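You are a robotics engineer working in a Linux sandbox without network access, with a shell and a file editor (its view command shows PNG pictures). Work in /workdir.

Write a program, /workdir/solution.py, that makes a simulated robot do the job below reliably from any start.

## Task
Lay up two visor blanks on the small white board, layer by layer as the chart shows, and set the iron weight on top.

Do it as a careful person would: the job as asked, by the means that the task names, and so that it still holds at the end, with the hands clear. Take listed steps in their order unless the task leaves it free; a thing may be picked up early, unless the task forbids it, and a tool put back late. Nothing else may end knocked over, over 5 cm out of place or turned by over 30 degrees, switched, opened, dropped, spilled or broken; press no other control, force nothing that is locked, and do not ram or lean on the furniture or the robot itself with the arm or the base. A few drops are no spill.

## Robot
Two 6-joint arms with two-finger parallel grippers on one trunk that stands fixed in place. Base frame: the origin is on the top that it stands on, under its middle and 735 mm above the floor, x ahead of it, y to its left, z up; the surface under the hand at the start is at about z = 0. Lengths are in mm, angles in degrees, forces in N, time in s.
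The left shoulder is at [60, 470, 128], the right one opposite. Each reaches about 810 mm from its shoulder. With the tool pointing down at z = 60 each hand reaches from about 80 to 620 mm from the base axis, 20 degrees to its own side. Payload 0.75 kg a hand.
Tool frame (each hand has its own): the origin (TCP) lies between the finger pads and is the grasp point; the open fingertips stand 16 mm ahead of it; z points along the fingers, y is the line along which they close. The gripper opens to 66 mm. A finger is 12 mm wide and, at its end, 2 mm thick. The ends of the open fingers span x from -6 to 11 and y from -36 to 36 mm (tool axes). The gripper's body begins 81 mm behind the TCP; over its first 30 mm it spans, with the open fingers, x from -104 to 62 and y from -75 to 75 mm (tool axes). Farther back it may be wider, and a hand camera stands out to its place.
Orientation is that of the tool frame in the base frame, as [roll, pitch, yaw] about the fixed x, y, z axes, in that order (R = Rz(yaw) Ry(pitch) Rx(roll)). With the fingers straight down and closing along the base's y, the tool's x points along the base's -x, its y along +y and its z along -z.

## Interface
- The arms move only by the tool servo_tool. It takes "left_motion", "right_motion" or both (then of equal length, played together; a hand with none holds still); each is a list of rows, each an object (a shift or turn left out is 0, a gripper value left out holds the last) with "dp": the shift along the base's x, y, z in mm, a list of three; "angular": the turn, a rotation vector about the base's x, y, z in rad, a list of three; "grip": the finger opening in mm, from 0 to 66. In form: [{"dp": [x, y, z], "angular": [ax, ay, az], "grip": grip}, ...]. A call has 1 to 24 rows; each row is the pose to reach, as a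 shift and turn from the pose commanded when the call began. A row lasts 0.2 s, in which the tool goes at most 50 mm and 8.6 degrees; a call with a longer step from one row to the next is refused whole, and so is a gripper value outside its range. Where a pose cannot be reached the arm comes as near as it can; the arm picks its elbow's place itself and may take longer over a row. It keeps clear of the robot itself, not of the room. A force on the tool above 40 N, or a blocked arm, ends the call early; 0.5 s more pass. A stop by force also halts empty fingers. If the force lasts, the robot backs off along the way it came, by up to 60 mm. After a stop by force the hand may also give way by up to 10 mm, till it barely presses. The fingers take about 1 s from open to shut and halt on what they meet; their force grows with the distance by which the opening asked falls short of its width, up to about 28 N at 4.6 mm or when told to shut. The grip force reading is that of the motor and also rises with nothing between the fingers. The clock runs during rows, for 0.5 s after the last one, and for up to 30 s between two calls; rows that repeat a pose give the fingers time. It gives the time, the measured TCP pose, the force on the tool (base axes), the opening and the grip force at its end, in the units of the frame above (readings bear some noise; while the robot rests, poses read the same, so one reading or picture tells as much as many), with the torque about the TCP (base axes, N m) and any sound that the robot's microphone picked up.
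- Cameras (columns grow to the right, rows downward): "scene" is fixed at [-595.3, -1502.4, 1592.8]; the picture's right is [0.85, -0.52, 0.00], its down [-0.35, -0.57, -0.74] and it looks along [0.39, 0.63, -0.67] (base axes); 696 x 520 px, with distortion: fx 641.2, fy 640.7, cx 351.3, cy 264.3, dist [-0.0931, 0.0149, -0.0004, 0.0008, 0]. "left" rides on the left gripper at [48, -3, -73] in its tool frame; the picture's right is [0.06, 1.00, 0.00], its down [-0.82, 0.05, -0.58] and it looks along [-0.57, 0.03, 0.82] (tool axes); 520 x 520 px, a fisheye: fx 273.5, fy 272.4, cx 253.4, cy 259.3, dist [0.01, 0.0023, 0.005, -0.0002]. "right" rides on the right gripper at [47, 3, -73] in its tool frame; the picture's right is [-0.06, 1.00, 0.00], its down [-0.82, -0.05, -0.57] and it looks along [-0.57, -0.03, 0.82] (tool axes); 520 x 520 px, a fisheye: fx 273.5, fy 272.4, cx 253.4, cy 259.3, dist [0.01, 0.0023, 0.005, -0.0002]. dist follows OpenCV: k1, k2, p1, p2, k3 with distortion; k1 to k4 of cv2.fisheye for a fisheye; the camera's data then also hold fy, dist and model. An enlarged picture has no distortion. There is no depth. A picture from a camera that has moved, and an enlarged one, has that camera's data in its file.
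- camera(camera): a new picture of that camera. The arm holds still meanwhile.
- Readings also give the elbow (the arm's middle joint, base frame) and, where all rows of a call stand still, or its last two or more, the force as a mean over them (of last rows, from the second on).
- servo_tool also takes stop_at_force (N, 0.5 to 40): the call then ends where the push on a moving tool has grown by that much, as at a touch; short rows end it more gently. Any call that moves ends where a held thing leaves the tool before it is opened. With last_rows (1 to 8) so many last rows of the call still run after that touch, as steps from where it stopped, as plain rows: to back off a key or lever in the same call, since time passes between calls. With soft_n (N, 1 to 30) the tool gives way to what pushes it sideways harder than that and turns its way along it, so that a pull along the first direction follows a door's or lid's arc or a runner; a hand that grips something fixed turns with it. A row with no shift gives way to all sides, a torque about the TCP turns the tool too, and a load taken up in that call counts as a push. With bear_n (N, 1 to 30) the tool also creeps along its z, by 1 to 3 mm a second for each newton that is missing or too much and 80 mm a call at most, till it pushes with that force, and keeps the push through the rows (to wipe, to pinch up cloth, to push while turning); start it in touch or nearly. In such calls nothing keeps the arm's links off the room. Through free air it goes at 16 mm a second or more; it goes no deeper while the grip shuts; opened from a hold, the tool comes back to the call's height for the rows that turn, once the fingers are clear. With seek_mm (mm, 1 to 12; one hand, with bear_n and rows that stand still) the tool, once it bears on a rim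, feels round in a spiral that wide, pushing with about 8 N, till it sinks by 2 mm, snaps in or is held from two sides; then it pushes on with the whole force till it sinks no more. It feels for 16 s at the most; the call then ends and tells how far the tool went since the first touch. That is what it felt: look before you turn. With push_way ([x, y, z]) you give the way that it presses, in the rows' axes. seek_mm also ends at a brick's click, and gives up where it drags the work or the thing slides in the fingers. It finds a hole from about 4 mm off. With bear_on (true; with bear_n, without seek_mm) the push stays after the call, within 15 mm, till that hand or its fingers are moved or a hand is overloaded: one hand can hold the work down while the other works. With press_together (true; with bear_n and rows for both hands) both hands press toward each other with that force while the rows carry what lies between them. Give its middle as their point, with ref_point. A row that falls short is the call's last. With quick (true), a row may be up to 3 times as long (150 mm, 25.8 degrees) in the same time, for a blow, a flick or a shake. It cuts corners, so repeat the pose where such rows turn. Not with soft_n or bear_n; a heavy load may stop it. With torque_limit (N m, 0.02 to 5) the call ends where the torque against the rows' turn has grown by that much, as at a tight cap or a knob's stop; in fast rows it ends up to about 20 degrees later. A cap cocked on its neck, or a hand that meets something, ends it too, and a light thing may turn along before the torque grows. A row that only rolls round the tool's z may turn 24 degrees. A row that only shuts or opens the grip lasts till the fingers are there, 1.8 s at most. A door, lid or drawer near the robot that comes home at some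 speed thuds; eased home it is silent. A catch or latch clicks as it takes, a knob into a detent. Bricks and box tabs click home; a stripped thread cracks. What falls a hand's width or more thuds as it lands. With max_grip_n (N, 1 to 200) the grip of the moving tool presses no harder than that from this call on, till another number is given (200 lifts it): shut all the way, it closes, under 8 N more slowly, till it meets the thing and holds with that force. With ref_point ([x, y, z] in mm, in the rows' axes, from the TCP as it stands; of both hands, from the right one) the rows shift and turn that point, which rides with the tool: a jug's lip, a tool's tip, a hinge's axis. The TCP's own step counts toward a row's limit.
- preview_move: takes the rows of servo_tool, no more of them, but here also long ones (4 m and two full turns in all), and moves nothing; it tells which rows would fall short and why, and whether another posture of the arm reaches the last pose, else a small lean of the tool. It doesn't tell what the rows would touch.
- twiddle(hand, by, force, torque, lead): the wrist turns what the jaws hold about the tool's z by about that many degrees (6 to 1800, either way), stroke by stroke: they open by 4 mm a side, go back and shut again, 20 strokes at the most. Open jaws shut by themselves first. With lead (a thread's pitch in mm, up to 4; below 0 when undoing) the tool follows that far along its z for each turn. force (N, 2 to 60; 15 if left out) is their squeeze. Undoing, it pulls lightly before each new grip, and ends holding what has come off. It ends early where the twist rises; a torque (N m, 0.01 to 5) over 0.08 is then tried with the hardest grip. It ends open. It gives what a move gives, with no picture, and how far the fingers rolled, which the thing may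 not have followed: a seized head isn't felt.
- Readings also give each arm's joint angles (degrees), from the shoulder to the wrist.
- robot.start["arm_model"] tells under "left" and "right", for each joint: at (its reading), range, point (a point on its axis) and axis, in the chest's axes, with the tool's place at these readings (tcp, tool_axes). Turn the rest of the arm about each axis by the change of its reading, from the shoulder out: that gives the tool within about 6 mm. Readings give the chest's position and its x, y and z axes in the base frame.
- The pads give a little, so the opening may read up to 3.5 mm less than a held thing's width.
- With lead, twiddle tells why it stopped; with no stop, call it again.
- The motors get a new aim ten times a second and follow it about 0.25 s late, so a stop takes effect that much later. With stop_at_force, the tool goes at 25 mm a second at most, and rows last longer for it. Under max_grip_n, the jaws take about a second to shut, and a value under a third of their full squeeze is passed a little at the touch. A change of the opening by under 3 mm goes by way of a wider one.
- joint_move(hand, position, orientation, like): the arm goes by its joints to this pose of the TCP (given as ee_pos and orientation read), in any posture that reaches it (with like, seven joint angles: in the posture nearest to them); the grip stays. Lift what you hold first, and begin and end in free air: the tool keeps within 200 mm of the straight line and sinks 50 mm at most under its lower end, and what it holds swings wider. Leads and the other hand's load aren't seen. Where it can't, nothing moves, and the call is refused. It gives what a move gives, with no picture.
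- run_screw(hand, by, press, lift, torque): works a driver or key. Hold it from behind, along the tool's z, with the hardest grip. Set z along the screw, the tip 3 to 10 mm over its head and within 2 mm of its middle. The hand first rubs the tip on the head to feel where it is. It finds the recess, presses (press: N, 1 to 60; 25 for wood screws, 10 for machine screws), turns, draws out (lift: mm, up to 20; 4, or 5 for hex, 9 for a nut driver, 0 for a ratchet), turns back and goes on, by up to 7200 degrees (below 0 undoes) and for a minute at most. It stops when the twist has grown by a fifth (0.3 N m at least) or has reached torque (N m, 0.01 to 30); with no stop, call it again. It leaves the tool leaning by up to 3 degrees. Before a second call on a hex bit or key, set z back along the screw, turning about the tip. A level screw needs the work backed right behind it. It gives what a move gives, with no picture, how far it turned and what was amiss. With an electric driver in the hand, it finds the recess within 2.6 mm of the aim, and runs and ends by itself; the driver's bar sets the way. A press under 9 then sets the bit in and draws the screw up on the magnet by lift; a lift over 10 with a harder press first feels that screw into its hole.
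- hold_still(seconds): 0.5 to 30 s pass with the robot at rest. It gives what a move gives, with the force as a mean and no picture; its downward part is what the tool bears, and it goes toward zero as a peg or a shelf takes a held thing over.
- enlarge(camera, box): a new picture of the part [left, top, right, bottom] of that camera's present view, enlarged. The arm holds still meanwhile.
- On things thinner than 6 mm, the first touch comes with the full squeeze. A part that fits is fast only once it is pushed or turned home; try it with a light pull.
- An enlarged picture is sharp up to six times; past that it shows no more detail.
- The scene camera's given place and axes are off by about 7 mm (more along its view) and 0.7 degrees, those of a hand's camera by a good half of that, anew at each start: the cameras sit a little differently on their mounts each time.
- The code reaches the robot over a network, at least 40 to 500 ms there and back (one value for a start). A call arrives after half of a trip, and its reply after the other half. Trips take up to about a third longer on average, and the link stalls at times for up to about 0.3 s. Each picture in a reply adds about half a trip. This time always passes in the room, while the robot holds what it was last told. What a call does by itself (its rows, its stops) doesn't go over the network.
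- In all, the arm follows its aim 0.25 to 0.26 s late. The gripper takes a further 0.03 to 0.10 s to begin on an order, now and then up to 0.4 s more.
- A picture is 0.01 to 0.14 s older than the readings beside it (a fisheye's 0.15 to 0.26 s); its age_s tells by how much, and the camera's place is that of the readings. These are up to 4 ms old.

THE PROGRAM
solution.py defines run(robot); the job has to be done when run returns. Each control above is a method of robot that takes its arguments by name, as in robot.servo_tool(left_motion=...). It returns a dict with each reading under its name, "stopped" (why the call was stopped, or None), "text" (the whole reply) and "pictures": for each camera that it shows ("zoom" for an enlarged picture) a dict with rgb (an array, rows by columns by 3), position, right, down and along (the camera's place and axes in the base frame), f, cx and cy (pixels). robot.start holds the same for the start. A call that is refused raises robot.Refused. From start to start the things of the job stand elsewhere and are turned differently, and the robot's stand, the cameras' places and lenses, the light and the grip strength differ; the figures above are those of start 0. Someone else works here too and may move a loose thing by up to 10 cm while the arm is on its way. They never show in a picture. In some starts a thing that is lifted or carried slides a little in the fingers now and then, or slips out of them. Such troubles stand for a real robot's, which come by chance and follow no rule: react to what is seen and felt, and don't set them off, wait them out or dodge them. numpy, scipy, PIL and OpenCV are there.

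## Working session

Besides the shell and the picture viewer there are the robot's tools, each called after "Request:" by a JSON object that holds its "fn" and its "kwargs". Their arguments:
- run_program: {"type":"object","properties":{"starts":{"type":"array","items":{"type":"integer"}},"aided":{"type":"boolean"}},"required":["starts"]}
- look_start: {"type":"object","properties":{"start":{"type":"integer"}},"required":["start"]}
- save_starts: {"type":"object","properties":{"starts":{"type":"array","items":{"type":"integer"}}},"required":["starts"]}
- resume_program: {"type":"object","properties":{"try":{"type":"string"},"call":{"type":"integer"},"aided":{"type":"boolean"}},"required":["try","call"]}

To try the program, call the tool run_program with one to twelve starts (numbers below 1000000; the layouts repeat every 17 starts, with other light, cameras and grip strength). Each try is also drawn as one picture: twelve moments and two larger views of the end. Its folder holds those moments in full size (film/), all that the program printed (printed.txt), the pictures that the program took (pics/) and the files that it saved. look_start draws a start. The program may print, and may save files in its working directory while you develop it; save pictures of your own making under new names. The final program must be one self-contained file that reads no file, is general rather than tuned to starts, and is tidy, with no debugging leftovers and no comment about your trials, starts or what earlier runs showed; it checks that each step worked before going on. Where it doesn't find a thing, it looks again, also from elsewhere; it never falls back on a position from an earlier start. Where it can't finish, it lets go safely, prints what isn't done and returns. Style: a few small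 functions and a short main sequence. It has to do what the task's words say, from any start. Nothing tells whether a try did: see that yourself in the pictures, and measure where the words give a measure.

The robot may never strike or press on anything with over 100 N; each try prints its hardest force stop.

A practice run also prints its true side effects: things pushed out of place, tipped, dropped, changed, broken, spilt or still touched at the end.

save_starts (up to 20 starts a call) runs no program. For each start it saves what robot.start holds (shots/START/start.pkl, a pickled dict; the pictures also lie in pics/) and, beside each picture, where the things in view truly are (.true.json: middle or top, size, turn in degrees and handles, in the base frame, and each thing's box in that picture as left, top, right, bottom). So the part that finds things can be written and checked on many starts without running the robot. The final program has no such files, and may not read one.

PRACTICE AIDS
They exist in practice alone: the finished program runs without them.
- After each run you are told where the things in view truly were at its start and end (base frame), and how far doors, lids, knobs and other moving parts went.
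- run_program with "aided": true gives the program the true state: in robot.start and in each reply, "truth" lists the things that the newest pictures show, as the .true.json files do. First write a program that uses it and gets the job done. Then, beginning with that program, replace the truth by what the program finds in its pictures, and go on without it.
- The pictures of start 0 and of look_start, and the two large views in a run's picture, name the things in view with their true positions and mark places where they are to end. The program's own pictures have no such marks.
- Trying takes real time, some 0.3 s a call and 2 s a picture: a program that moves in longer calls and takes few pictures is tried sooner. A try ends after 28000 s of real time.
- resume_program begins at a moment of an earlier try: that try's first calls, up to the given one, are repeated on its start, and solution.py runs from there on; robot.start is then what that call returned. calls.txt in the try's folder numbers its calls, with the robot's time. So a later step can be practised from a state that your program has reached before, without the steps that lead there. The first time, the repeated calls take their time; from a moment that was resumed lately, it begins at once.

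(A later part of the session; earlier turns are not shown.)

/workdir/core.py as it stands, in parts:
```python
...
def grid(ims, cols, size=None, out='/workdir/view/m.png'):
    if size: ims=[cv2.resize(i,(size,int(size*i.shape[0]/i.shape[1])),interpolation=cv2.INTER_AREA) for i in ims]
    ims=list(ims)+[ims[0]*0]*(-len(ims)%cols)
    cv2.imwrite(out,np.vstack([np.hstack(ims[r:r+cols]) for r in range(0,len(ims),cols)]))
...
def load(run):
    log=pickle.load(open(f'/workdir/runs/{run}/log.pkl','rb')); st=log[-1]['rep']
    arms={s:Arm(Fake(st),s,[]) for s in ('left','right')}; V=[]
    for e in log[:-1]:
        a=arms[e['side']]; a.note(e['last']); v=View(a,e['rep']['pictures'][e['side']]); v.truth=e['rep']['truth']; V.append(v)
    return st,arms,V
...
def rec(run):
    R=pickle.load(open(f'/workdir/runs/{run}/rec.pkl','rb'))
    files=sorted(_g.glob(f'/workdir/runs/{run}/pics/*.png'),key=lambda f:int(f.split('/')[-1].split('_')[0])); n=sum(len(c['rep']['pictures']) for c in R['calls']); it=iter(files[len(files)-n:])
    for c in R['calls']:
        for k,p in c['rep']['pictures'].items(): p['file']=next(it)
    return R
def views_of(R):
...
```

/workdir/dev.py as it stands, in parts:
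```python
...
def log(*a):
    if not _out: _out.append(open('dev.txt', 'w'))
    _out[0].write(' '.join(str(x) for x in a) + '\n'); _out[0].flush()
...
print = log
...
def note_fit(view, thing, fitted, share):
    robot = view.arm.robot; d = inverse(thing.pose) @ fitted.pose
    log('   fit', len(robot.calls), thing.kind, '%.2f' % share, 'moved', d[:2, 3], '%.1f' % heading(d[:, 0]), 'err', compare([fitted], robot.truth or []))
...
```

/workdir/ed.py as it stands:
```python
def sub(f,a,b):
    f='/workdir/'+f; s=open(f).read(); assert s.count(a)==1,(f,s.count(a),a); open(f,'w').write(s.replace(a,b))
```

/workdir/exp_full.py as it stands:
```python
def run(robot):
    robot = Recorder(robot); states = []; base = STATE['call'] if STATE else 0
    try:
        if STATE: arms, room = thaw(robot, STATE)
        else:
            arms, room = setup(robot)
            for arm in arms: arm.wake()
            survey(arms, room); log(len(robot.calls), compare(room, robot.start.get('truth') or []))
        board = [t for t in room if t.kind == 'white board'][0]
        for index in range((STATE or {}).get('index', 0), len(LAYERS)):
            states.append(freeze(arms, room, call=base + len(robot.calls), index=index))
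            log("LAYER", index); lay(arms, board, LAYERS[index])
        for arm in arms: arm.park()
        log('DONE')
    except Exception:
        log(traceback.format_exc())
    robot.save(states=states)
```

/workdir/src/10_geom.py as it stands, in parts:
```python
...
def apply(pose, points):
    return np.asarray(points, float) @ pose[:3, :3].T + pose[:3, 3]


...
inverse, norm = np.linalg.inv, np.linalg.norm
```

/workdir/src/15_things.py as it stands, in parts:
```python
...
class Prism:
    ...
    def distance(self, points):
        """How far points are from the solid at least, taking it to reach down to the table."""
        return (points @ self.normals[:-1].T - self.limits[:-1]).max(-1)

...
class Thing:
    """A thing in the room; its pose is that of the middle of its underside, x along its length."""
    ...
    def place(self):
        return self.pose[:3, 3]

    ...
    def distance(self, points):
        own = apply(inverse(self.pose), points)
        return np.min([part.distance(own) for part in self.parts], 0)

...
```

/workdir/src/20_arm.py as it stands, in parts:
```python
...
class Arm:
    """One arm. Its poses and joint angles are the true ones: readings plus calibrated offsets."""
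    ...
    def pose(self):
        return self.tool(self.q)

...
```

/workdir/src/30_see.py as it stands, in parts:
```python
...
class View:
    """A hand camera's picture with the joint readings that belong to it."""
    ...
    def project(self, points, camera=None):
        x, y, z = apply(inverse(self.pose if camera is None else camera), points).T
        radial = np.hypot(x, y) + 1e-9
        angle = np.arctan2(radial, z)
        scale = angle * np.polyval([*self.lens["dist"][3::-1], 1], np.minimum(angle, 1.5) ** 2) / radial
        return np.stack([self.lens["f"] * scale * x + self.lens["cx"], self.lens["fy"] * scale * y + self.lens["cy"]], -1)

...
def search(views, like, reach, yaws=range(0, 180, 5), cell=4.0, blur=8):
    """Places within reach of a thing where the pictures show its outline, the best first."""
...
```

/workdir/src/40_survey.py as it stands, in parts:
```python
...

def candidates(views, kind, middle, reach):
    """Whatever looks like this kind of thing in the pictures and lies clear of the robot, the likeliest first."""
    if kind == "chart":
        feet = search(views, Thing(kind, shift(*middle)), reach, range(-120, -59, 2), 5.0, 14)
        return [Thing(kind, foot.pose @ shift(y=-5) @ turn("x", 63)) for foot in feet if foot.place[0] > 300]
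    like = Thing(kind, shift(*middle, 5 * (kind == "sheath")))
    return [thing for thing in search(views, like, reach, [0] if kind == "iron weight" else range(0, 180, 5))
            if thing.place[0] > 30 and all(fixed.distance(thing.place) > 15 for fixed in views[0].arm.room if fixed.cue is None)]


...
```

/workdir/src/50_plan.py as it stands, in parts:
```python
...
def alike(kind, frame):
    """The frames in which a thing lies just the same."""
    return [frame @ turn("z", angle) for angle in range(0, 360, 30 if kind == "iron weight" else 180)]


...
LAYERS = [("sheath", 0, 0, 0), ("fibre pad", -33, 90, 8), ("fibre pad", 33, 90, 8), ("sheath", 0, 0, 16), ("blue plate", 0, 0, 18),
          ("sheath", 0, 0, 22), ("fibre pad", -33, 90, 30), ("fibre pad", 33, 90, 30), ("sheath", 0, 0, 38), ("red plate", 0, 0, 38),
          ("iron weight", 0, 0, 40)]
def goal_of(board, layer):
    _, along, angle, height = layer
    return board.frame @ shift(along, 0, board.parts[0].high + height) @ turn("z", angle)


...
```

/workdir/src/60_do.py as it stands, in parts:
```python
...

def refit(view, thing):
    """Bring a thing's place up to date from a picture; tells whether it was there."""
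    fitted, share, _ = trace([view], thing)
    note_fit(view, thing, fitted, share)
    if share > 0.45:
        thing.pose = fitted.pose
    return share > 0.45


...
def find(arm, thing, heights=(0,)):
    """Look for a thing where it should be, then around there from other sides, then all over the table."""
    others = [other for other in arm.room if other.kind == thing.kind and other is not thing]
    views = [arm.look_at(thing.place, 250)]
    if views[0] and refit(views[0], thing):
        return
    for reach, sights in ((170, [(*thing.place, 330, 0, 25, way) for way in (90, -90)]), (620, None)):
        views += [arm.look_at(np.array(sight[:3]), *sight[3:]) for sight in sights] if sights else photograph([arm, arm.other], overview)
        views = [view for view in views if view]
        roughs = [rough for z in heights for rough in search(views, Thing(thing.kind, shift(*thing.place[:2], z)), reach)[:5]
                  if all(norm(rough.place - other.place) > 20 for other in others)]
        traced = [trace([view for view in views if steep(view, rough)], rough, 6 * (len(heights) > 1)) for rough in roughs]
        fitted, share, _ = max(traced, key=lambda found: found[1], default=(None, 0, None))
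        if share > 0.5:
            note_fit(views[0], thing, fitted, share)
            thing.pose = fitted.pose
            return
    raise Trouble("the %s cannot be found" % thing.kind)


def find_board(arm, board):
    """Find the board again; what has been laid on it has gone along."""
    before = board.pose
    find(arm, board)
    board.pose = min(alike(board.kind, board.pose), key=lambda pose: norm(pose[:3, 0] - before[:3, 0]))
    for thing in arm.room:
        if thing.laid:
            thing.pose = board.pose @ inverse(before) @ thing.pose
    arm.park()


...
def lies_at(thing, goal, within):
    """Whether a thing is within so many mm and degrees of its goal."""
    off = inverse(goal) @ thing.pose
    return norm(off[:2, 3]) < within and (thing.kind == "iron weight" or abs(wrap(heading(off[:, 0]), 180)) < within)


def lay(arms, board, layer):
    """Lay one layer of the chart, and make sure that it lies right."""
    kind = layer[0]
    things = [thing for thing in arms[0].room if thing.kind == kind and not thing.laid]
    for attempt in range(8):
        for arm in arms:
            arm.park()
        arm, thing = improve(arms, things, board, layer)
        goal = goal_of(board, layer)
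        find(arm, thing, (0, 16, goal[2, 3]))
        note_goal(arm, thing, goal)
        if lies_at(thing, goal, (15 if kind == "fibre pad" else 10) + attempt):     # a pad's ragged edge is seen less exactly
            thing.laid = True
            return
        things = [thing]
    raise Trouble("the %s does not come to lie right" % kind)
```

View /workdir/view/m.png

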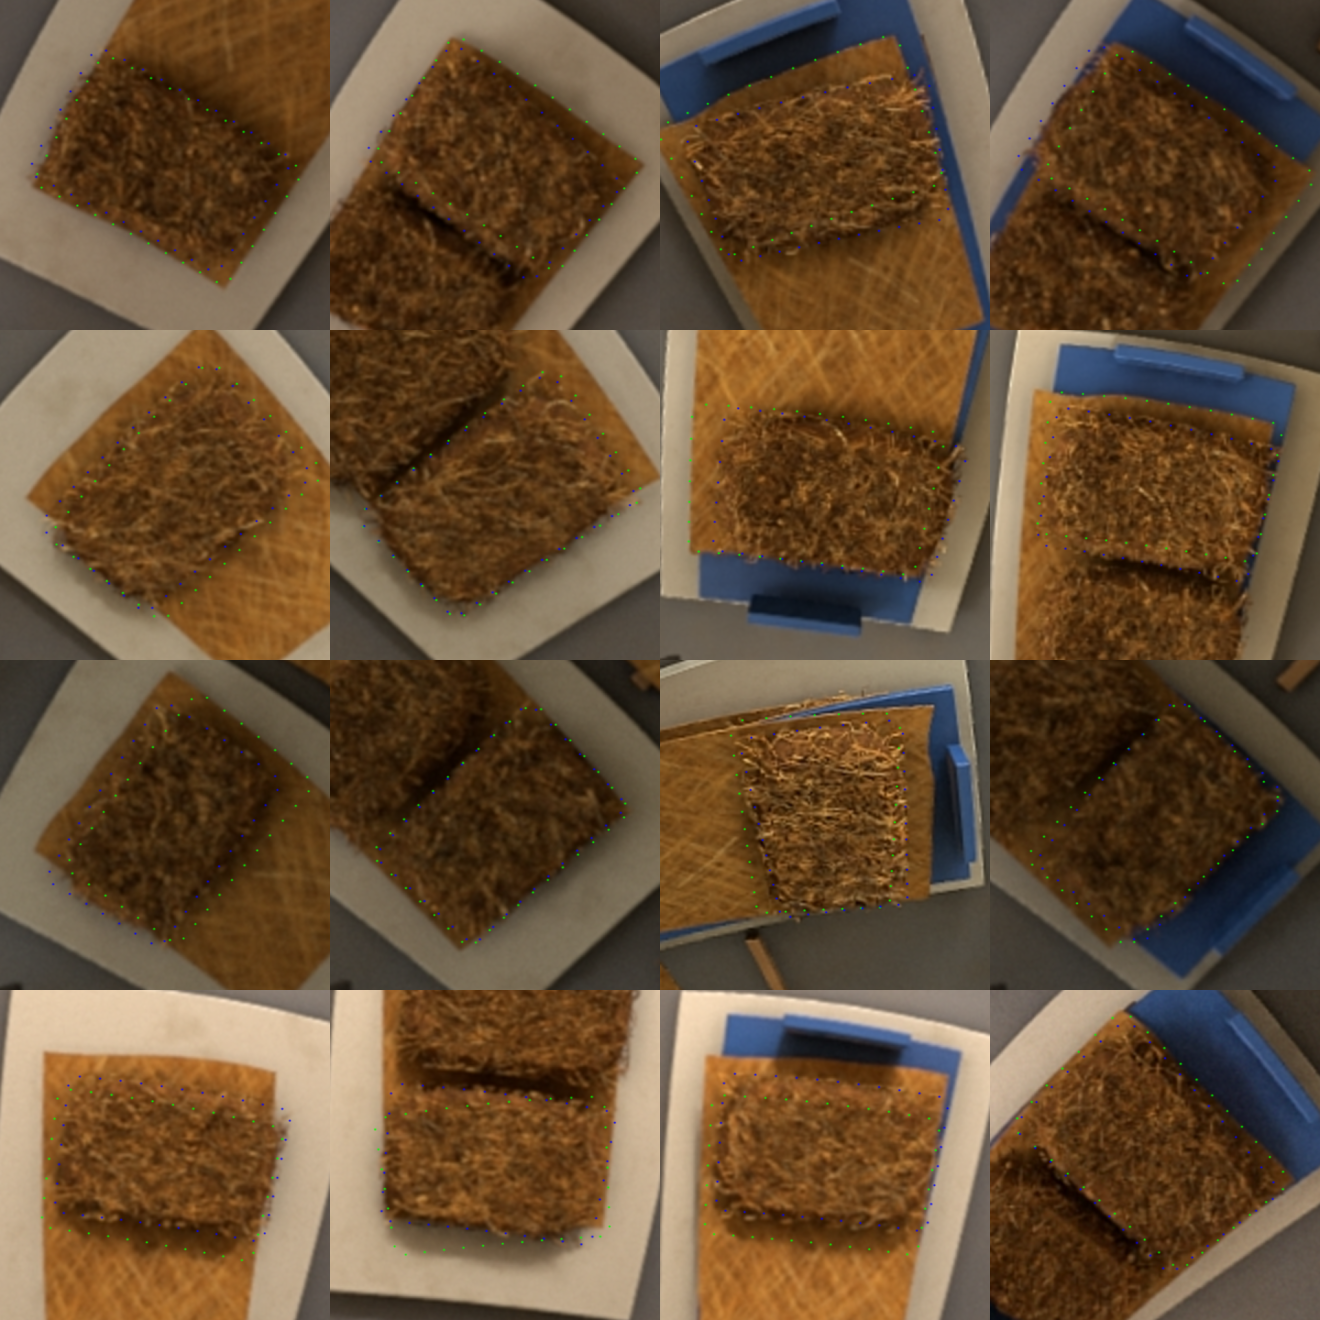

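```bash
cd /workdir; cat > t22.py <<'E'
exec(open('/workdir/core.py').read())
def loadpads():
    out=[]
    for r,i,vd,ad,g,t in pickle.load(open('/workdir/view/pads.pkl','rb')):
        a=Arm.__new__(Arm); a.__dict__.update(ad); v=View.__new__(View); v.__dict__.update(vd,arm=a); out.append((r,i,v,g,t))
    return out
def rough(v,b=5,s=2.0):
    g=v.colours[...,0]
    e=np.sqrt(cv2.cornerMinEigenVal(g,b).clip(0))
    return np.log(cv2.GaussianBlur(e,(0,0),s)+1e-4)
if __name__=='__main__':
    ims=[]
    for r,i,v,g,t in loadpads():
        im=rough(v); c=tuple(map(float,v.project(g[None,:3,3])[0])); p=cv2.getRectSubPix(im,(200,200),c)
        lo,hi=np.percentile(p,[2,99]); print('%.1f %.1f %.1f'%(lo,hi,p[85:115,85:115].mean()),end=' | ')
        ims.append(cv2.applyColorMap(((p-hi+2.5)/2.5*255).clip(0,255).astype(np.uint8),cv2.COLORMAP_INFERNO))
    grid(ims,4,250)
E
python3 t22.py
```

```text
-5.9 -2.3 -2.7 | -6.0 -2.0 -2.6 | -5.6 -2.2 -2.6 | -5.7 -2.1 -2.6 | -5.9 -2.4 -2.9 | -5.8 -2.2 -2.8 | -6.0 -2.1 -2.6 | -5.9 -2.0 -2.5 | -5.5 -2.3 -2.8 | -5.4 -2.2 -2.7 | -5.6 -2.1 -2.5 | -5.1 -2.1 -2.7 | -6.0 -2.4 -2.8 | -5.9 -2.3 -2.9 | -5.8 -2.4 -2.9 | -5.4 -1.9 -2.7 | 
```

View /workdir/view/m.png

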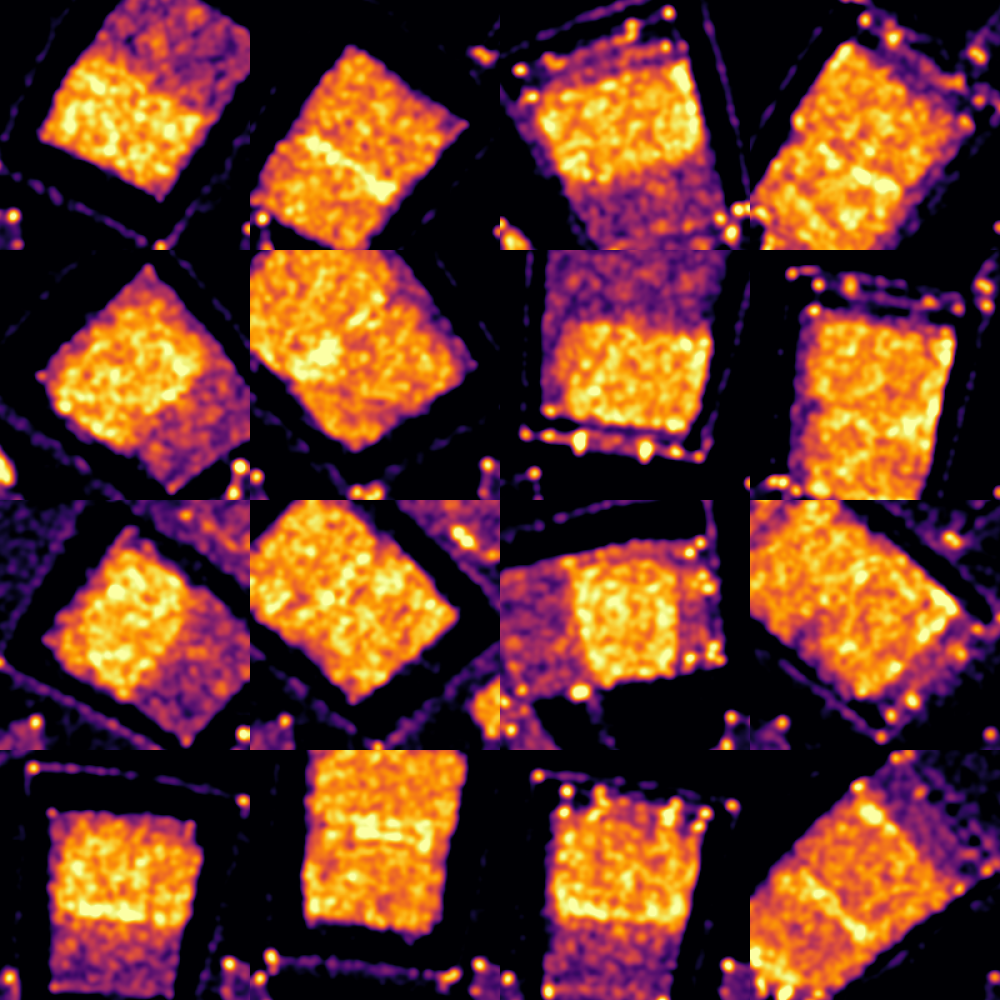

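```bash
cd /workdir; cat > t23.py <<'E'
exec(open('/workdir/core.py').read())
import sys,re
def levels(v,goal):
    grain = cv2.blur(np.sqrt(cv2.cornerMinEigenVal(v.colours[..., 0], 5).clip(0)), (13, 13))
    pixels = v.project(apply(goal, [(x, y, 6) for x in (-30, 0, 30) for y in (-14, 14)]))
    return map_coordinates(grain, pixels.T[::-1], order=1)*1000
for run in sys.argv[1:]:
    R=rec(run); arms,room,V=views_of(R); S=R['states']
    for a,d in zip(arms,S[0]['arms']): a.offset,a.mount=d['offset'],d['mount']
    out={'l':[],'r':[]}
    for i,st in enumerate(S[:-1]):
        k=LAYERS[i][0]; v=[v for v in V if v.call<=S[i+1]['call']][-1]
        board=Thing('white board',[p for kk,p in S[i+1]['room'] if kk=='white board'][0])
        if k=='fibre pad':
            L=levels(v,goal_of(board,LAYERS[i])); s='P%.0f-%.0f'%(L.min(),L.max())
            if i in(1,6): L=levels(v,goal_of(board,LAYERS[i+1])); s+=' s%.0f-%.0f'%(L.min(),L.max())
        elif k=='sheath': L=levels(v,goal_of(board,LAYERS[i])); s='s%.0f-%.0f'%(L.min(),L.max())
        else: continue
        out[v.arm.side[0]].append(s)
    print(run,'L',*out['l'],'| R',*out['r'])
E
python3 t23.py 026_start13 026_start7 026_start4 026_start8 021_start1 021_start12 021_start4 2>&1 | tail
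```

```text
026_start13 L s17-45 s20-40 s19-45 P62-83 s20-37 | R P46-61 s14-28 P51-65 P54-66 s14-25
026_start7 L s18-27 s18-38 s19-34 P59-84 s18-26 P74-93 s19-40 | R P52-84 s15-26 P43-77
026_start4 L s17-31 P52-87 s17-33 P64-95 s20-40 s16-29 P58-79 s18-36 | R P71-106 s25-42
026_start8 L s18-37 P66-96 s15-29 P65-88 s17-37 s19-27 P59-74 s18-39 | R P60-79 s22-41
021_start1 L s16-24 P54-79 s17-26 s16-24 P43-75 s16-37 | R P34-75 s15-36 P54-79 s17-26
021_start12 L s18-35 P60-73 s18-34 s19-28 s18-36 | R P54-72 P50-93 s18-26
021_start4 L s19-37 P56-80 s16-22 s19-27 s16-37 P63-78 s17-20 P67-87 s18-34 | R P66-83
```

```bash
cd /workdir; python3 - <<'E'
from ed import sub
sub('src/60_do.py','''def refit(view, thing):
    """Bring a thing's place up to date from a picture; tells whether it was there."""
''','''def fibrous(view, pad):
    """Whether a pad's place is coarse all over; on a sheath that shows it better than its outline does."""
    grain = cv2.blur(np.sqrt(cv2.cornerMinEigenVal(view.colours[..., 0], 5).clip(0)), (13, 13))
    pixels = view.project(apply(pad.pose, [(x, y, 6) for x in (-32, 0, 32) for y in (-16, 16)]))
    return map_coordinates(grain, pixels.T[::-1], order=1).min() > 0.029


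def refit(view, thing):
    """Bring a thing's place up to date from a picture; tells whether it was there."""
    if thing.cue == "brown":
        note_fit(view, thing, thing, fibrous(view, thing))
        return fibrous(view, thing)
''')
sub('src/60_do.py','''                  if all(norm(rough.place - other.place) > 20 for other in others)]''','''                  if on_table(rough, arm.room) and all(norm(rough.place - other.place) > 20 for other in others)]''')
sub('src/40_survey.py','''    return [thing for thing in search(views, like, reach, [0] if kind == "iron weight" else range(0, 180, 5))
            if thing.place[0] > 30 and all(fixed.distance(thing.place) > 15 for fixed in views[0].arm.room if fixed.cue is None)]
''','''    return [thing for thing in search(views, like, reach, [0] if kind == "iron weight" else range(0, 180, 5))
            if on_table(thing, views[0].arm.room)]
''')
sub('src/40_survey.py','''def candidates(views, kind, middle, reach):
    """Whatever looks like this kind of thing in the pictures and lies clear of the robot, the likeliest first."""''','''def on_table(thing, room):
    """Whether a thing's place is clear of the robot and the walls."""
    return thing.place[0] > 30 and all(fixed.distance(thing.place) > 15 for fixed in room if fixed.kind in ("wall", "post", "arm base"))


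def candidates(views, kind, middle, reach):
    """Whatever looks like this kind of thing in the pictures, the likeliest first."""''')
sub('src/60_do.py','''    board.pose = min(alike(board.kind, board.pose), key=lambda pose: norm(pose[:3, 0] - before[:3, 0]))
''','''    if lies_at(board, before, 8):               # one picture tells its place less exactly than the survey did
        board.pose = before
    board.pose = min(alike(board.kind, board.pose), key=lambda pose: norm(pose[:3, 0] - before[:3, 0]))
''')
sub('src/60_do.py','''    for attempt in range(8):
''','''    within = 15 if kind == "fibre pad" else 8
    for _ in range(14):
''')
sub('src/60_do.py','''        if lies_at(thing, goal, (15 if kind == "fibre pad" else 10) + attempt):     # a pad's ragged edge is seen less exactly
            thing.laid = True
            return
        things = [thing]
''','''        if lies_at(thing, goal, within):
            thing.laid = True
            return
        things, within = [thing], within + 2 * lies_at(thing, goal, 18)     # a near miss is not chased for ever
''')
E
grep -n "batten" src/40_survey.py; timeout 500 python3 t9.py 4 13 0 3 2>&1 | cut -c1-330; cp exp_full.py exp.py; python3 build.py
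```

```text
122:                room += [Thing("batten", pick_frames(thing)[0]) for thing in crisp if thing.kind == "sheath"]
4 [246. 180.] 178 s:L37(0,0 x0 k0 /45) f:L39/10 f:L40/-10 s:L27(0,1 x0 k0 /45) b:L18/0 s:L36(1,1 x0 k0 /38) f:L42/-10 f:R47/40 s:L38(1,0 x-62 k55 /45) r:R22/-40 i:R25/-40 6s
13 [188. -51.] 62 s:L48(0,0 x-62 k55 /45) f:R39/10 f:R40/10 s:L40(1,0 x-62 k55 /38) b:R18/0 s:L48(0,1 x-62 k45 /38) f:R39/20 f:L46/-10 s:L56(1,1 x-62 k45 /38) r:R7/0 i:R0/0 6s
0 [214. -32.] -119 s:L48(0,0 x-62 k55 /45) f:R39/-10 f:R40/-10 s:L40(1,0 x-62 k55 /38) b:R18/0 s:L52(0,1 x-62 k45 /38) f:L44/-10 f:R49/-20 s:L54(1,1 x62 k-65 /38) r:R7/0 i:R3/0 6s
3 [193. -16.] -161 s:L59(0,1 x62 k-45 /38) f:R39/10 f:R40/10 s:L59(1,1 x62 k-65 /38) b:R18/0 s:L61(0,0 x0 k-15 /38) f:R39/-20 f:L44/10 SLIDE s:L50(1,1 x62 k-65 /38) r:R7/0 i:R0/0 6s
```

Request:
{"fn": "run_program", "kwargs": {"starts": [21,17,19,22,23,9], "aided": true}}

```text
start 21: the program ran to its end; ended at 889 s after 347 calls; force stops 0; side effects: none; picture: runs/028_start21/film.png
truly, at the start (base frame, mm): sheath piece middle [255.0, 345.0, 7.0], its own corners [[305.0, 276.0, 12.0], [305.0, 415.0, 12.0], [207.0, 416.0, 1.0], [206.0, 274.0, 1.0]], 100% lying open; sheath piece middle [255.0, 515.0, 7.0], its own corners [[305.0, 445.0, 12.0], [304.0, 585.0, 12.0], [205.0, 585.0, 1.0], [204.0, 444.0, 1.0]], 100% lying open; sheath piece middle [395.0, 345.0, 7.0], its own corners [[445.0, 274.0, 12.0], [443.0, 414.0, 12.0], [346.0, 414.0, 1.0], [346.0, 275.0, 1.0]], 100% lying open; sheath piece middle [395.0, 515.0, 7.0], its own corners [[445.0, 445.0, 12.0], [444.0, 584.0, 12.0], [344.0, 586.0, 1.0], [344.0, 445.0, 1.0]], 100% lying open; fibre pad middle [430.0, 210.0, 7.0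]; fibre pad middle [430.0, 115.0, 7.0]; fibre pad middle [430.0, 20.0, 7.0]; fibre pad middle [405.0, -76.0, 7.0]; blue parting plate middle [207.0, -114.0, 11.0], turned 127.0 degrees; red press plate middle [375.0, -328.0, 13.0], turned -9.0 degrees; iron weight middle [136.0, -344.0, 23.0], turned 1.0 degrees; small white board middle [246.0, 180.0, 8.0], turned 178.0 degrees; layer chart middle [600.0, 141.0, 133.0], turned -96.0 degrees
truly, at the end (base frame, mm): sheath piece middle [247.0, 177.0, 17.0], its own corners [[318.0, 224.0, 17.0], [180.0, 231.0, 17.0], [174.0, 132.0, 17.0], [316.0, 124.0, 17.0]], 100% lying open; sheath piece middle [232.0, 176.0, 32.0], its own corners [[316.0, 196.0, 32.0], [186.0, 250.0, 31.0], [148.0, 158.0, 32.0], [277.0, 102.0, 33.0]], 100% lying open; sheath piece middle [251.0, 179.0, 35.0], its own corners [[320.0, 232.0, 34.0], [180.0, 225.0, 34.0], [184.0, 127.0, 35.0], [323.0, 133.0, 35.0]], 100% lying open; sheath piece middle [244.0, 175.0, 41.0], its own corners [[318.0, 219.0, 41.0], [179.0, 232.0, 41.0], [168.0, 131.0, 41.0], [309.0, 118.0, 42.0]], 100% lying open; fibre pad middle [213.0, 182.0, 49.0]; fibre pad middle [279.0, 179.0, 24.0]; fibre pad middle [281.0, 176.0, 49.0]; blue parting plate middle [243.0, 181.0, 47.0], turned 178.0 degrees; red press plate middle [375.0, -328.0, 13.0], turned -9.0 degrees; iron weight middle [136.0, -344.0, 23.0], turned 1.0 degrees; small white board middle [246.0, 180.0, 8.0], turned 178.0 degrees

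start 17: the program ran to its end; ended at 735 s after 327 calls; force stops 0; side effects: none; picture: runs/028_start17/film.png
truly, at the start (base frame, mm): sheath piece middle [255.0, 195.0, 7.0], its own corners [[305.0, 126.0, 12.0], [305.0, 265.0, 12.0], [207.0, 266.0, 1.0], [206.0, 124.0, 1.0]], 100% lying open; sheath piece middle [255.0, 365.0, 7.0], its own corners [[305.0, 295.0, 12.0], [304.0, 435.0, 12.0], [205.0, 435.0, 1.0], [204.0, 294.0, 1.0]], 100% lying open; sheath piece middle [395.0, 195.0, 7.0], its own corners [[445.0, 124.0, 12.0], [443.0, 265.0, 12.0], [346.0, 265.0, 1.0], [346.0, 125.0, 1.0]], 100% lying open; sheath piece middle [395.0, 365.0, 7.0], its own corners [[445.0, 295.0, 12.0], [444.0, 435.0, 12.0], [344.0, 436.0, 1.0], [344.0, 295.0, 1.0]], 100% lying open; fibre pad middle [430.0, 60.0, 7.0]; fibre pad middle [430.0, -35.0, 7.0]; fibre pad middle [430.0, -130.0, 7.0]; fibre pad middle [405.0, -226.0, 7.0]; blue parting plate middle [223.0, -291.0, 11.0], turned 19.0 degrees; red press plate middle [447.0, -337.0, 13.0], turned 80.0 degrees; iron weight middle [223.0, -450.0, 23.0], turned -136.0 degrees; small white board middle [214.0, -32.0, 8.0], turned -119.0 degrees; layer chart middle [616.0, -23.0, 133.0], turned -89.0 degrees
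truly, at the end (base frame, mm): sheath piece middle [209.0, -36.0, 26.0], its own corners [[224.0, -120.0, 23.0], [284.0, 4.0, 24.0], [197.0, 49.0, 29.0], [134.0, -78.0, 28.0]], 100% lying open; sheath piece middle [209.0, -38.0, 32.0], its own corners [[226.0, -123.0, 29.0], [284.0, 5.0, 30.0], [193.0, 46.0, 35.0], [133.0, -80.0, 35.0]], 100% lying open; sheath piece middle [212.0, -37.0, 17.0], its own corners [[228.0, -123.0, 17.0], [286.0, 5.0, 17.0], [197.0, 47.0, 17.0], [139.0, -79.0, 17.0]], 100% lying open; sheath piece middle [213.0, -38.0, 42.0], its own corners [[225.0, -123.0, 36.0], [289.0, 0.0, 38.0], [201.0, 49.0, 47.0], [135.0, -76.0, 45.0]], 100% lying open; fibre pad middle [232.0, -5.0, 37.0]; blue parting plate middle [213.0, -31.0, 38.0], turned 61.0 degrees; red press plate middle [214.0, -37.0, 55.0], turned 61.0 degrees; iron weight middle [218.0, -36.0, 75.0], turned 163.0 degrees; small white board middle [214.0, -32.0, 8.0], turned -119.0 degrees

start 19: the program ran to its end; ended at 867 s after 327 calls; force stops 0; side effects: none; picture: runs/028_start19/film.png
truly, at the start (base frame, mm): sheath piece middle [255.0, 245.0, 7.0], its own corners [[305.0, 176.0, 12.0], [305.0, 315.0, 12.0], [207.0, 316.0, 1.0], [206.0, 174.0, 1.0]], 100% lying open; sheath piece middle [255.0, 415.0, 7.0], its own corners [[305.0, 345.0, 12.0], [304.0, 485.0, 12.0], [205.0, 485.0, 1.0], [204.0, 344.0, 1.0]], 100% lying open; sheath piece middle [395.0, 245.0, 7.0], its own corners [[445.0, 174.0, 12.0], [443.0, 315.0, 12.0], [346.0, 315.0, 1.0], [346.0, 175.0, 1.0]], 100% lying open; sheath piece middle [395.0, 415.0, 7.0], its own corners [[445.0, 345.0, 12.0], [444.0, 485.0, 12.0], [344.0, 486.0, 1.0], [344.0, 345.0, 1.0]],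 100% lying open; fibre pad middle [430.0, 110.0, 7.0]; fibre pad middle [430.0, 15.0, 7.0]; fibre pad middle [430.0, -80.0, 7.0]; fibre pad middle [405.0, -176.0, 7.0]; blue parting plate middle [119.0, -181.0, 11.0], turned 138.0 degrees; red press plate middle [425.0, -345.0, 13.0], turned 93.0 degrees; iron weight middle [214.0, -343.0, 23.0], turned -71.0 degrees; small white board middle [275.0, 40.0, 8.0], turned -90.0 degrees; layer chart middle [581.0, 53.0, 133.0], turned -89.0 degrees
truly, at the end (base frame, mm): sheath piece middle [279.0, 41.0, 17.0], its own corners [[336.0, -23.0, 17.0], [323.0, 114.0, 17.0], [225.0, 107.0, 17.0], [236.0, -33.0, 17.0]], 100% lying open; sheath piece middle [276.0, 35.0, 26.0], its own corners [[331.0, -32.0, 22.0], [321.0, 108.0, 22.0], [222.0, 101.0, 31.0], [231.0, -37.0, 30.0]], 100% lying open; sheath piece middle [282.0, 40.0, 41.0], its own corners [[332.0, -31.0, 31.0], [329.0, 109.0, 31.0], [234.0, 109.0, 51.0], [236.0, -29.0, 51.0]], 100% lying open; sheath piece middle [275.0, 40.0, 33.0], its own corners [[331.0, -25.0, 28.0], [319.0, 113.0, 29.0], [219.0, 107.0, 37.0], [230.0, -33.0, 37.0]], 100% lying open; fibre pad middle [270.0, 70.0, 38.0]; fibre pad middle [271.0, 3.0, 38.0]; fibre pad middle [273.0, 6.0, 22.0]; blue parting plate middle [281.0, 54.0, 38.0], turned -90.0 degrees; red press plate middle [285.0, 38.0, 55.0], turned 89.0 degrees; iron weight middle [287.0, 41.0, 74.0], turned -66.0 degrees; small white board middle [275.0, 40.0, 8.0], turned -90.0 degrees

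start 22: the program ran to its end; ended at 475 s after 190 calls; force stops 0; side effects: none; picture: runs/028_start22/film.png
truly, at the start (base frame, mm): sheath piece middle [255.0, 245.0, 7.0], its own corners [[305.0, 176.0, 12.0], [305.0, 315.0, 12.0], [207.0, 316.0, 1.0], [206.0, 174.0, 1.0]], 100% lying open; sheath piece middle [255.0, 415.0, 7.0], its own corners [[305.0, 345.0, 12.0], [304.0, 485.0, 12.0], [205.0, 485.0, 1.0], [204.0, 344.0, 1.0]], 100% lying open; sheath piece middle [395.0, 245.0, 7.0], its own corners [[445.0, 174.0, 12.0], [443.0, 315.0, 12.0], [346.0, 315.0, 1.0], [346.0, 175.0, 1.0]], 100% lying open; sheath piece middle [395.0, 415.0, 7.0], its own corners [[445.0, 345.0, 12.0], [444.0, 485.0, 12.0], [344.0, 486.0, 1.0], [344.0, 345.0, 1.0]], 100% lying open; fibre pad middle [430.0, 110.0, 7.0]; fibre pad middle [430.0, 15.0, 7.0]; fibre pad middle [430.0, -80.0, 7.0]; fibre pad middle [405.0, -176.0, 7.0]; blue parting plate middle [265.0, -186.0, 11.0], turned -102.0 degrees; red press plate middle [262.0, -453.0, 13.0], turned 91.0 degrees; iron weight middle [143.0, -336.0, 23.0], turned 93.0 degrees; small white board middle [227.0, 31.0, 8.0], turned -164.0 degrees; layer chart middle [593.0, 53.0, 133.0], turned -93.0 degrees
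truly, at the end (base frame, mm): sheath piece middle [255.0, 245.0, 7.0], its own corners [[305.0, 176.0, 12.0], [305.0, 315.0, 12.0], [207.0, 316.0, 1.0], [206.0, 174.0, 1.0]], 100% lying open; sheath piece middle [226.0, 32.0, 17.0], its own corners [[284.0, 95.0, 17.0], [147.0, 67.0, 17.0], [169.0, -29.0, 17.0], [306.0, -4.0, 17.0]], 100% lying open; sheath piece middle [395.0, 245.0, 7.0], its own corners [[445.0, 174.0, 12.0], [443.0, 315.0, 12.0], [346.0, 315.0, 1.0], [346.0, 175.0, 1.0]], 100% lying open; sheath piece middle [395.0, 415.0, 7.0], its own corners [[445.0, 345.0, 12.0], [444.0, 485.0, 12.0], [344.0, 486.0, 1.0], [344.0, 345.0, 1.0]], 100% lying open; fibre pad middle [430.0, 110.0, 7.0]; fibre pad middle [430.0, 15.0, 7.0]; fibre pad middle [343.0, -36.0, 13.0]; fibre pad middle [191.0, 18.0, 25.0]; blue parting plate middle [265.0, -186.0, 11.0], turned -102.0 degrees; red press plate middle [262.0, -453.0, 13.0], turned 91.0 degrees; iron weight middle [143.0, -336.0, 23.0], turned 93.0 degrees; small white board middle [227.0, 31.0, 8.0], turned -164.0 degrees; layer chart middle [593.0, 53.0, 133.0], turned -93.0 degrees

start 23: the program ran to its end; ended at 96 s after 44 calls; force stops 0; side effects: none; picture: runs/028_start23/film.png
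truly, at the start (base frame, mm): sheath piece middle [255.0, 245.0, 7.0], its own corners [[305.0, 176.0, 12.0], [305.0, 315.0, 12.0], [207.0, 316.0, 1.0], [206.0, 174.0, 1.0]], 100% lying open; sheath piece middle [255.0, 415.0, 7.0], its own corners [[305.0, 345.0, 12.0], [304.0, 485.0, 12.0], [205.0, 485.0, 1.0], [204.0, 344.0, 1.0]], 100% lying open; sheath piece middle [395.0, 245.0, 7.0], its own corners [[445.0, 174.0, 12.0], [443.0, 315.0, 12.0], [346.0, 315.0, 1.0], [346.0, 175.0, 1.0]], 100% lying open; sheath piece middle [395.0, 415.0, 7.0], its own corners [[445.0, 345.0, 12.0], [444.0, 485.0, 12.0], [344.0, 486.0, 1.0], [344.0, 345.0, 1.0]], 100% lying open; fibre pad middle [430.0, 110.0, 7.0]; fibre pad middle [430.0, 15.0, 7.0]; fibre pad middle [430.0, -80.0, 7.0]; fibre pad middle [405.0, -176.0, 7.0]; blue parting plate middle [85.0, -155.0, 11.0], turned -5.0 degrees; red press plate middle [458.0, -373.0, 13.0], turned -55.0 degrees; iron weight middle [312.0, -361.0, 23.0], turned 3.0 degrees; small white board middle [183.0, 58.0, 8.0], turned -92.0 degrees; layer chart middle [584.0, 115.0, 133.0], turned -91.0 degrees
truly, at the end (base frame, mm): sheath piece middle [255.0, 245.0, 7.0], its own corners [[305.0, 176.0, 12.0], [305.0, 315.0, 12.0], [207.0, 316.0, 1.0], [206.0, 174.0, 1.0]], 100% lying open; sheath piece middle [255.0, 415.0, 7.0], its own corners [[305.0, 345.0, 12.0], [304.0, 485.0, 12.0], [205.0, 485.0, 1.0], [204.0, 344.0, 1.0]], 100% lying open; sheath piece middle [395.0, 245.0, 7.0], its own corners [[445.0, 174.0, 12.0], [443.0, 315.0, 12.0], [346.0, 315.0, 1.0], [346.0, 175.0, 1.0]], 100% lying open; sheath piece middle [395.0, 415.0, 7.0], its own corners [[445.0, 345.0, 12.0], [444.0, 485.0, 12.0], [344.0, 486.0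, 1.0], [344.0, 345.0, 1.0]], 100% lying open; fibre pad middle [430.0, 110.0, 7.0]; fibre pad middle [430.0, 15.0, 7.0]; fibre pad middle [430.0, -80.0, 7.0]; fibre pad middle [405.0, -176.0, 7.0]; blue parting plate middle [85.0, -155.0, 11.0], turned -5.0 degrees; red press plate middle [458.0, -373.0, 13.0], turned -55.0 degrees; iron weight middle [312.0, -361.0, 23.0], turned 3.0 degrees; small white board middle [183.0, 58.0, 8.0], turned -92.0 degrees

start 9: the program ran to its end; ended at 729 s after 328 calls; force stops 0; side effects: none; picture: runs/028_start9/film.png
truly, at the start (base frame, mm): sheath piece middle [255.0, 245.0, 7.0], its own corners [[305.0, 176.0, 12.0], [305.0, 315.0, 12.0], [207.0, 316.0, 1.0], [206.0, 174.0, 1.0]], 100% lying open; sheath piece middle [255.0, 415.0, 7.0], its own corners [[305.0, 345.0, 12.0], [304.0, 485.0, 12.0], [205.0, 485.0, 1.0], [204.0, 344.0, 1.0]], 100% lying open; sheath piece middle [395.0, 245.0, 7.0], its own corners [[445.0, 174.0, 12.0], [443.0, 314.0, 12.0], [346.0, 314.0, 1.0], [346.0, 175.0, 1.0]], 100% lying open; sheath piece middle [395.0, 415.0, 7.0], its own corners [[445.0, 345.0, 12.0], [444.0, 484.0, 12.0], [344.0, 486.0, 1.0], [344.0, 345.0, 1.0]], 100% lying open; fibre pad middle [430.0, 110.0, 7.0]; fibre pad middle [430.0, 15.0, 7.0]; fibre pad middle [430.0, -80.0, 7.0]; fibre pad middle [405.0, -176.0, 7.0]; blue parting plate middle [172.0, -261.0, 11.0], turned -8.0 degrees; red press plate middle [515.0, -350.0, 13.0], turned -167.0 degrees; iron weight middle [192.0, -381.0, 23.0], turned -162.0 degrees; small white board middle [211.0, -22.0, 8.0], turned 57.0 degrees; layer chart middle [623.0, -4.0, 133.0], turned -91.0 degrees
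truly, at the end (base frame, mm): sheath piece middle [200.0, -25.0, 26.0], its own corners [[204.0, -110.0, 27.0], [279.0, 5.0, 28.0], [199.0, 61.0, 24.0], [121.0, -56.0, 23.0]], 100% lying open; sheath piece middle [203.0, -25.0, 32.0], its own corners [[206.0, 60.0, 31.0], [121.0, -50.0, 30.0], [200.0, -111.0, 33.0], [287.0, -1.0, 35.0]], 100% lying open; sheath piece middle [217.0, -26.0, 17.0], its own corners [[227.0, -112.0, 17.0], [293.0, 11.0, 17.0], [207.0, 59.0, 17.0], [141.0, -64.0, 17.0]], 100% lying open; sheath piece middle [205.0, -25.0, 42.0], its own corners [[206.0, 61.0, 39.0], [124.0, -51.0, 37.0], [204.0, -112.0, 44.0], [288.0, 2.0, 46.0]], 100% lying open; fibre pad middle [227.0, 4.0, 37.0]; fibre pad middle [192.0, -50.0, 37.0]; fibre pad middle [232.0, 5.0, 22.0]; blue parting plate middle [210.0, -23.0, 38.0], turned -123.0 degrees; red press plate middle [208.0, -24.0, 55.0], turned 57.0 degrees; iron weight middle [206.0, -21.0, 75.0], turned -167.0 degrees; small white board middle [212.0, -21.0, 8.0], turned 57.0 degrees
```

```bash
cd /workdir; python3 sm.py 028
```

```text
== 028_start17
survey 72 calls, worst xy 5.0
0: TL f.93 w1.4 (30/30) f.62 seen -4,-4/4 true -6,-7,0/5 t0;
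1: TR f.92 w4.9 (37/38) f1.00 seen 0,-0/0 true -3,-1,-6/-0 t0;
2: TR f.92 w3.8 (37/37) f1.00 seen 0,-0/0 true -4,2,-6/3 t0;
3: TL f1.00 w1.8 (24/31) f.96 seen -6,1/2 true -6,-3,0/3 t1;
4: TR f.84 w5.0 (25/28) f.82 seen -1,1/-0 true 1,-3,0/0 t0;
5: TL f1.00 w1.8 (19/33) f.95 seen -7,1/3 true -8,-3,0/4 t0;
6: TR f.86 w6.0 (14/28) f.85 f1.00 seen 0,-0/0 true -2,4,-6/-2 t0;
7: TL f.81 w3.5 (41/45) f1.00 seen 0,-0/0 true -6,2,-6/2 t0;
8: TL f.96 w1.7 (28/37) f.82 seen -5,1/2 true -6,-4,1/2 t0;
9: TR f.86 w13.2 (40/51) f.88 seen -5,-0/0 true -4,-3,0/0 t0;
10: TR f.96 w21.6 (45/60) f1.00 seen -1,-6/59 true -1,-11,-8/-78 t0;
    DONE
    
== 028_start19
survey 72 calls, worst xy 4.0
0: TL f.89 w1.6 (18/29) f.84 seen 1,-5/4 true 1,-6,0/5 t0;
1: TR f.86 w4.8 (12/12) f1.00 seen 0,0/0 true -4,-3,-6/-0 t0;
2: TL f.89 w5.2 (41/41) f1.00 seen 0,0/0 true 0,-2,-6/-1 t0;
3: TL f1.00 w1.2 (19/30) f.91 seen -4,0/4 true -5,-1,0/4 t0;
4: TR f.03
    Trying again: the blue plate has been moved
     f.03 f.83 seen -276,143/49 true -276,143,-34/49 t0; TR f.62 w5.2 (23/24) f.81 seen 0,-1/-0 true -1,-3,-1/-0 t0;
5: TL f.94 w1.6 (18/31) f1.00 seen -10,5/3 true -9,3,1/3 t1; PUSH f.95 seen 10,1/3 true 11,-0,0/3 t2;
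6: TR f.94 w5.6 (23/23) f1.00 seen 0,0/0 true -2,3,-6/1 t2;
7: TL f.94 w5.2 (26/31) f1.00 seen 0,0/0 true 4,1,-6/4 t2;
8: TL f.98 w2.0 (28/32) f.75 seen -0,-1/1 true -1,-4,1/2 t2;
9: TR f1.00 w13.2 (29/41) f.93 seen -2,-1/-1 true -2,-4,-2/-0 t0;
10: TR f.76 w21.6 (19/37) f.91 f.96 seen -1,-8/2 true 1,-13,-13/24 t0;
    DONE
    
== 028_start21
survey 67 calls, worst xy 6.0
0: TL f.98 w1.7 (20/21) f.57 seen -0,-4/-1 true 1,-4,0/-1 t0;
1: TL f.89 w3.6 (34/34) f1.00 seen 0,-0/0 true -2,1,-6/-0 t0;
2: TL f.89 w5.3 (28/28) f1.00 seen 0,-0/0 true -1,1,-6/1 t0;
3: TL f1.00 w1.9 (15/21) f.30 f.91 seen 144,169/-88 true -15,1,0/-23 t1; TL f.66 w1.9 (24/32) f.59 seen 5,7/2 true -15,1,0/-23 t0; PUSH f.66 seen 5,-0/4 true -14,-6,0/-21 t1;
4: TL f.85 w5.1 (25/28) f.82 seen -4,1/-0 true -3,-1,1/-0 t0;
5: TL f.98 w1.7 (18/22) f.88 seen -2,-6/-3 true -1,-7,2/-3 t0;
6: TL f.89 w2.4 (41/45) f1.00 seen 0,-0/0 true -1,0,-4/1 t1;
7: TR f.97 w6.0 (40/47) f1.00 seen 0,-0/0 true -5,-1,-4/5 t0;
8: TL f.30
    Trying again: the sheath has been moved
     f.00
    Traceback (most recent call last):
    
    File "solution.py", line 1160, in run
    
    log("LAYER", index); lay(arms, board, LAYERS[index])
    
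    ~~~^^^^^^^^^^^^^^^^^^^^^^^^^^^^
    
    File "solution.py", line 1023, in lay
    
    find(arm, thing, (0, 16, goal[2, 3]))
    
    ~~~~^^^^^^^^^^^^^^^^^^^^^^^^^^^^^^^^^
    
    File "solution.py", line 869, in find
    
    raise Trouble("the %s cannot be found" % thing.kind)
    
    <run_path>.Trouble: the sheath cannot be found
    
    
    
== 028_start22
survey 70 calls, worst xy 4.5
0: TL f.79 w1.7 (18/31) f.91 seen 1,2/-4 true 3,5,0/-4 t0;
1: TR f.75 w5.2 (26/26) f1.00 seen -0,-0/0 true 1,3,-6/-0 t0;
2: TR f.78 w1.3
    Trying again: the right hand holds nothing
     f.58 seen -99,-83/76 true 1,69,-6/-0 t0; TR f.53
    Trying again: the right hand holds nothing
     f.81 seen -92,-63/-88 true 1,69,-6/-0 t0;
    No way to move the fibre pad
     f.81 seen -91,-60/-85 true 1,69,-6/-0 t0;
    No way to move the fibre pad
     f.83 seen -92,-63/-84 true 1,69,-6/-0 t0;
    No way to move the fibre pad
     f.78 seen -90,-61/-83 true 1,69,-6/-0 t0;
    No way to move the fibre pad
     f.83 seen -91,-62/-84 true 1,69,-6/-0 t0;
    No way to move the fibre pad
     f.81 seen -90,-60/-84 true 1,69,-6/-0 t0;
    No way to move the fibre pad
     f.67 seen -93,-62/-84 true 1,69,-6/-0 t0;
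    No way to move the fibre pad
     f.78 seen -92,-63/-82 true 1,69,-6/-0 t0;
    No way to move the fibre pad
     f.64 seen -90,-62/-82 true 1,69,-6/-0 t0;
    No way to move the fibre pad
     f.67 seen -91,-62/-82 true 1,69,-6/-0 t0;
    No way to move the fibre pad
     f.72 seen -89,-61/-82 true 1,69,-6/-0 t0;
    No way to move the fibre pad
     f.67 seen -92,-62/-87 true 1,69,-6/-0 t0;
    No way to move the fibre pad
     f.81 seen -91,-62/-86 true 1,69,-6/-0 t0;
    Traceback (most recent call last):
    
    File "solution.py", line 1160, in run
    
    log("LAYER", index); lay(arms, board, LAYERS[index])
    
    ~~~^^^^^^^^^^^^^^^^^^^^^^^^^^^^
    
    File "solution.py", line 1029, in lay
    
    raise Trouble("the %s does not come to lie right" % kind)
    
    <run_path>.Trouble: the fibre pad does not come to lie right
    
    
    
== 028_start23

    Traceback (most recent call last):
    
    File "solution.py", line 1156, in run
    
    survey(arms, room); log(len(robot.calls), compare(room, robot.start.get('truth') or []))
    
    ~~~~~~^^^^^^^^^^^^
    
    File "solution.py", line 652, in survey
    
    views = photograph(arms, lambda arm: overview(arm, dx, dy))
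    
    File "solution.py", line 628, in photograph
    
    views += [arm.look_at(np.array(sight[:3], float), *sight[3:]) for sight in sights(arm)]
    
    ~~~~~~~~~~~^^^^^^^^^^^^^^^^^^^^^^^^^^^^^^^^^^^^^^^^
    
    File "solution.py", line 368, in look_at
    
    self.travel(self.joints(pose), grip=OPEN)
    
    ~~~~~~~~~~~^^^^^^^^^^^^^^^^^^^^^^^^^^^^^^
    
    File "solution.py", line 347, in travel
    
    raise Trouble("the %s arm finds no clear way" % self.side)
    
    <run_path>.Trouble: the left arm finds no clear way
    
    
    
== 028_start9
survey 73 calls, worst xy 9.0
0: TL f.96 w1.4 (29/30) f.68 seen -13,-6/6 true -17,-5,0/6 t0; PUSH f.70 seen 0,-9/5 true -3,-8,0/5 t0;
1: TR f.86 w3.6 (37/37) f1.00 seen -0,0/0 true -0,2,-6/-1 t0;
2: TR f.92 w5.0 (36/36) f1.00 seen -0,-0/0 true -3,1,-6/-1 t0;
3: TL f1.00 w1.7 (22/32) f.68 seen -5,5/-0 true -10,6,0/-0 t1;
4: TR f.88 w5.0 (26/31) f.87 seen -1,-0/0 true -4,-2,0/-0 t0;
5: TL f.96 w1.9 (20/32) f.86 seen -3,4/-4 true -8,4,0/-5 t1;
6: TL f.89 w4.8 (20/32) f1.00 seen -0,0/0 true -0,3,-6/1 t0;
7: TL f.81 w2.6 (41/48) f1.00 seen -0,-0/0 true -1,4,-6/-1 t0;
8: TL f.94 w1.7 (21/31) f.62 seen -2,1/-4 true -7,1,2/-4 t1;
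9: TR f.98 w13.2 (36/53) f.92 seen -2,-0/-0 true -5,-1,0/-0 t0;
10: TR f.83 w21.1 (48/49) f.96 seen -1,5/1 true -4,4,-7/-44 t0;
    DONE
    
```

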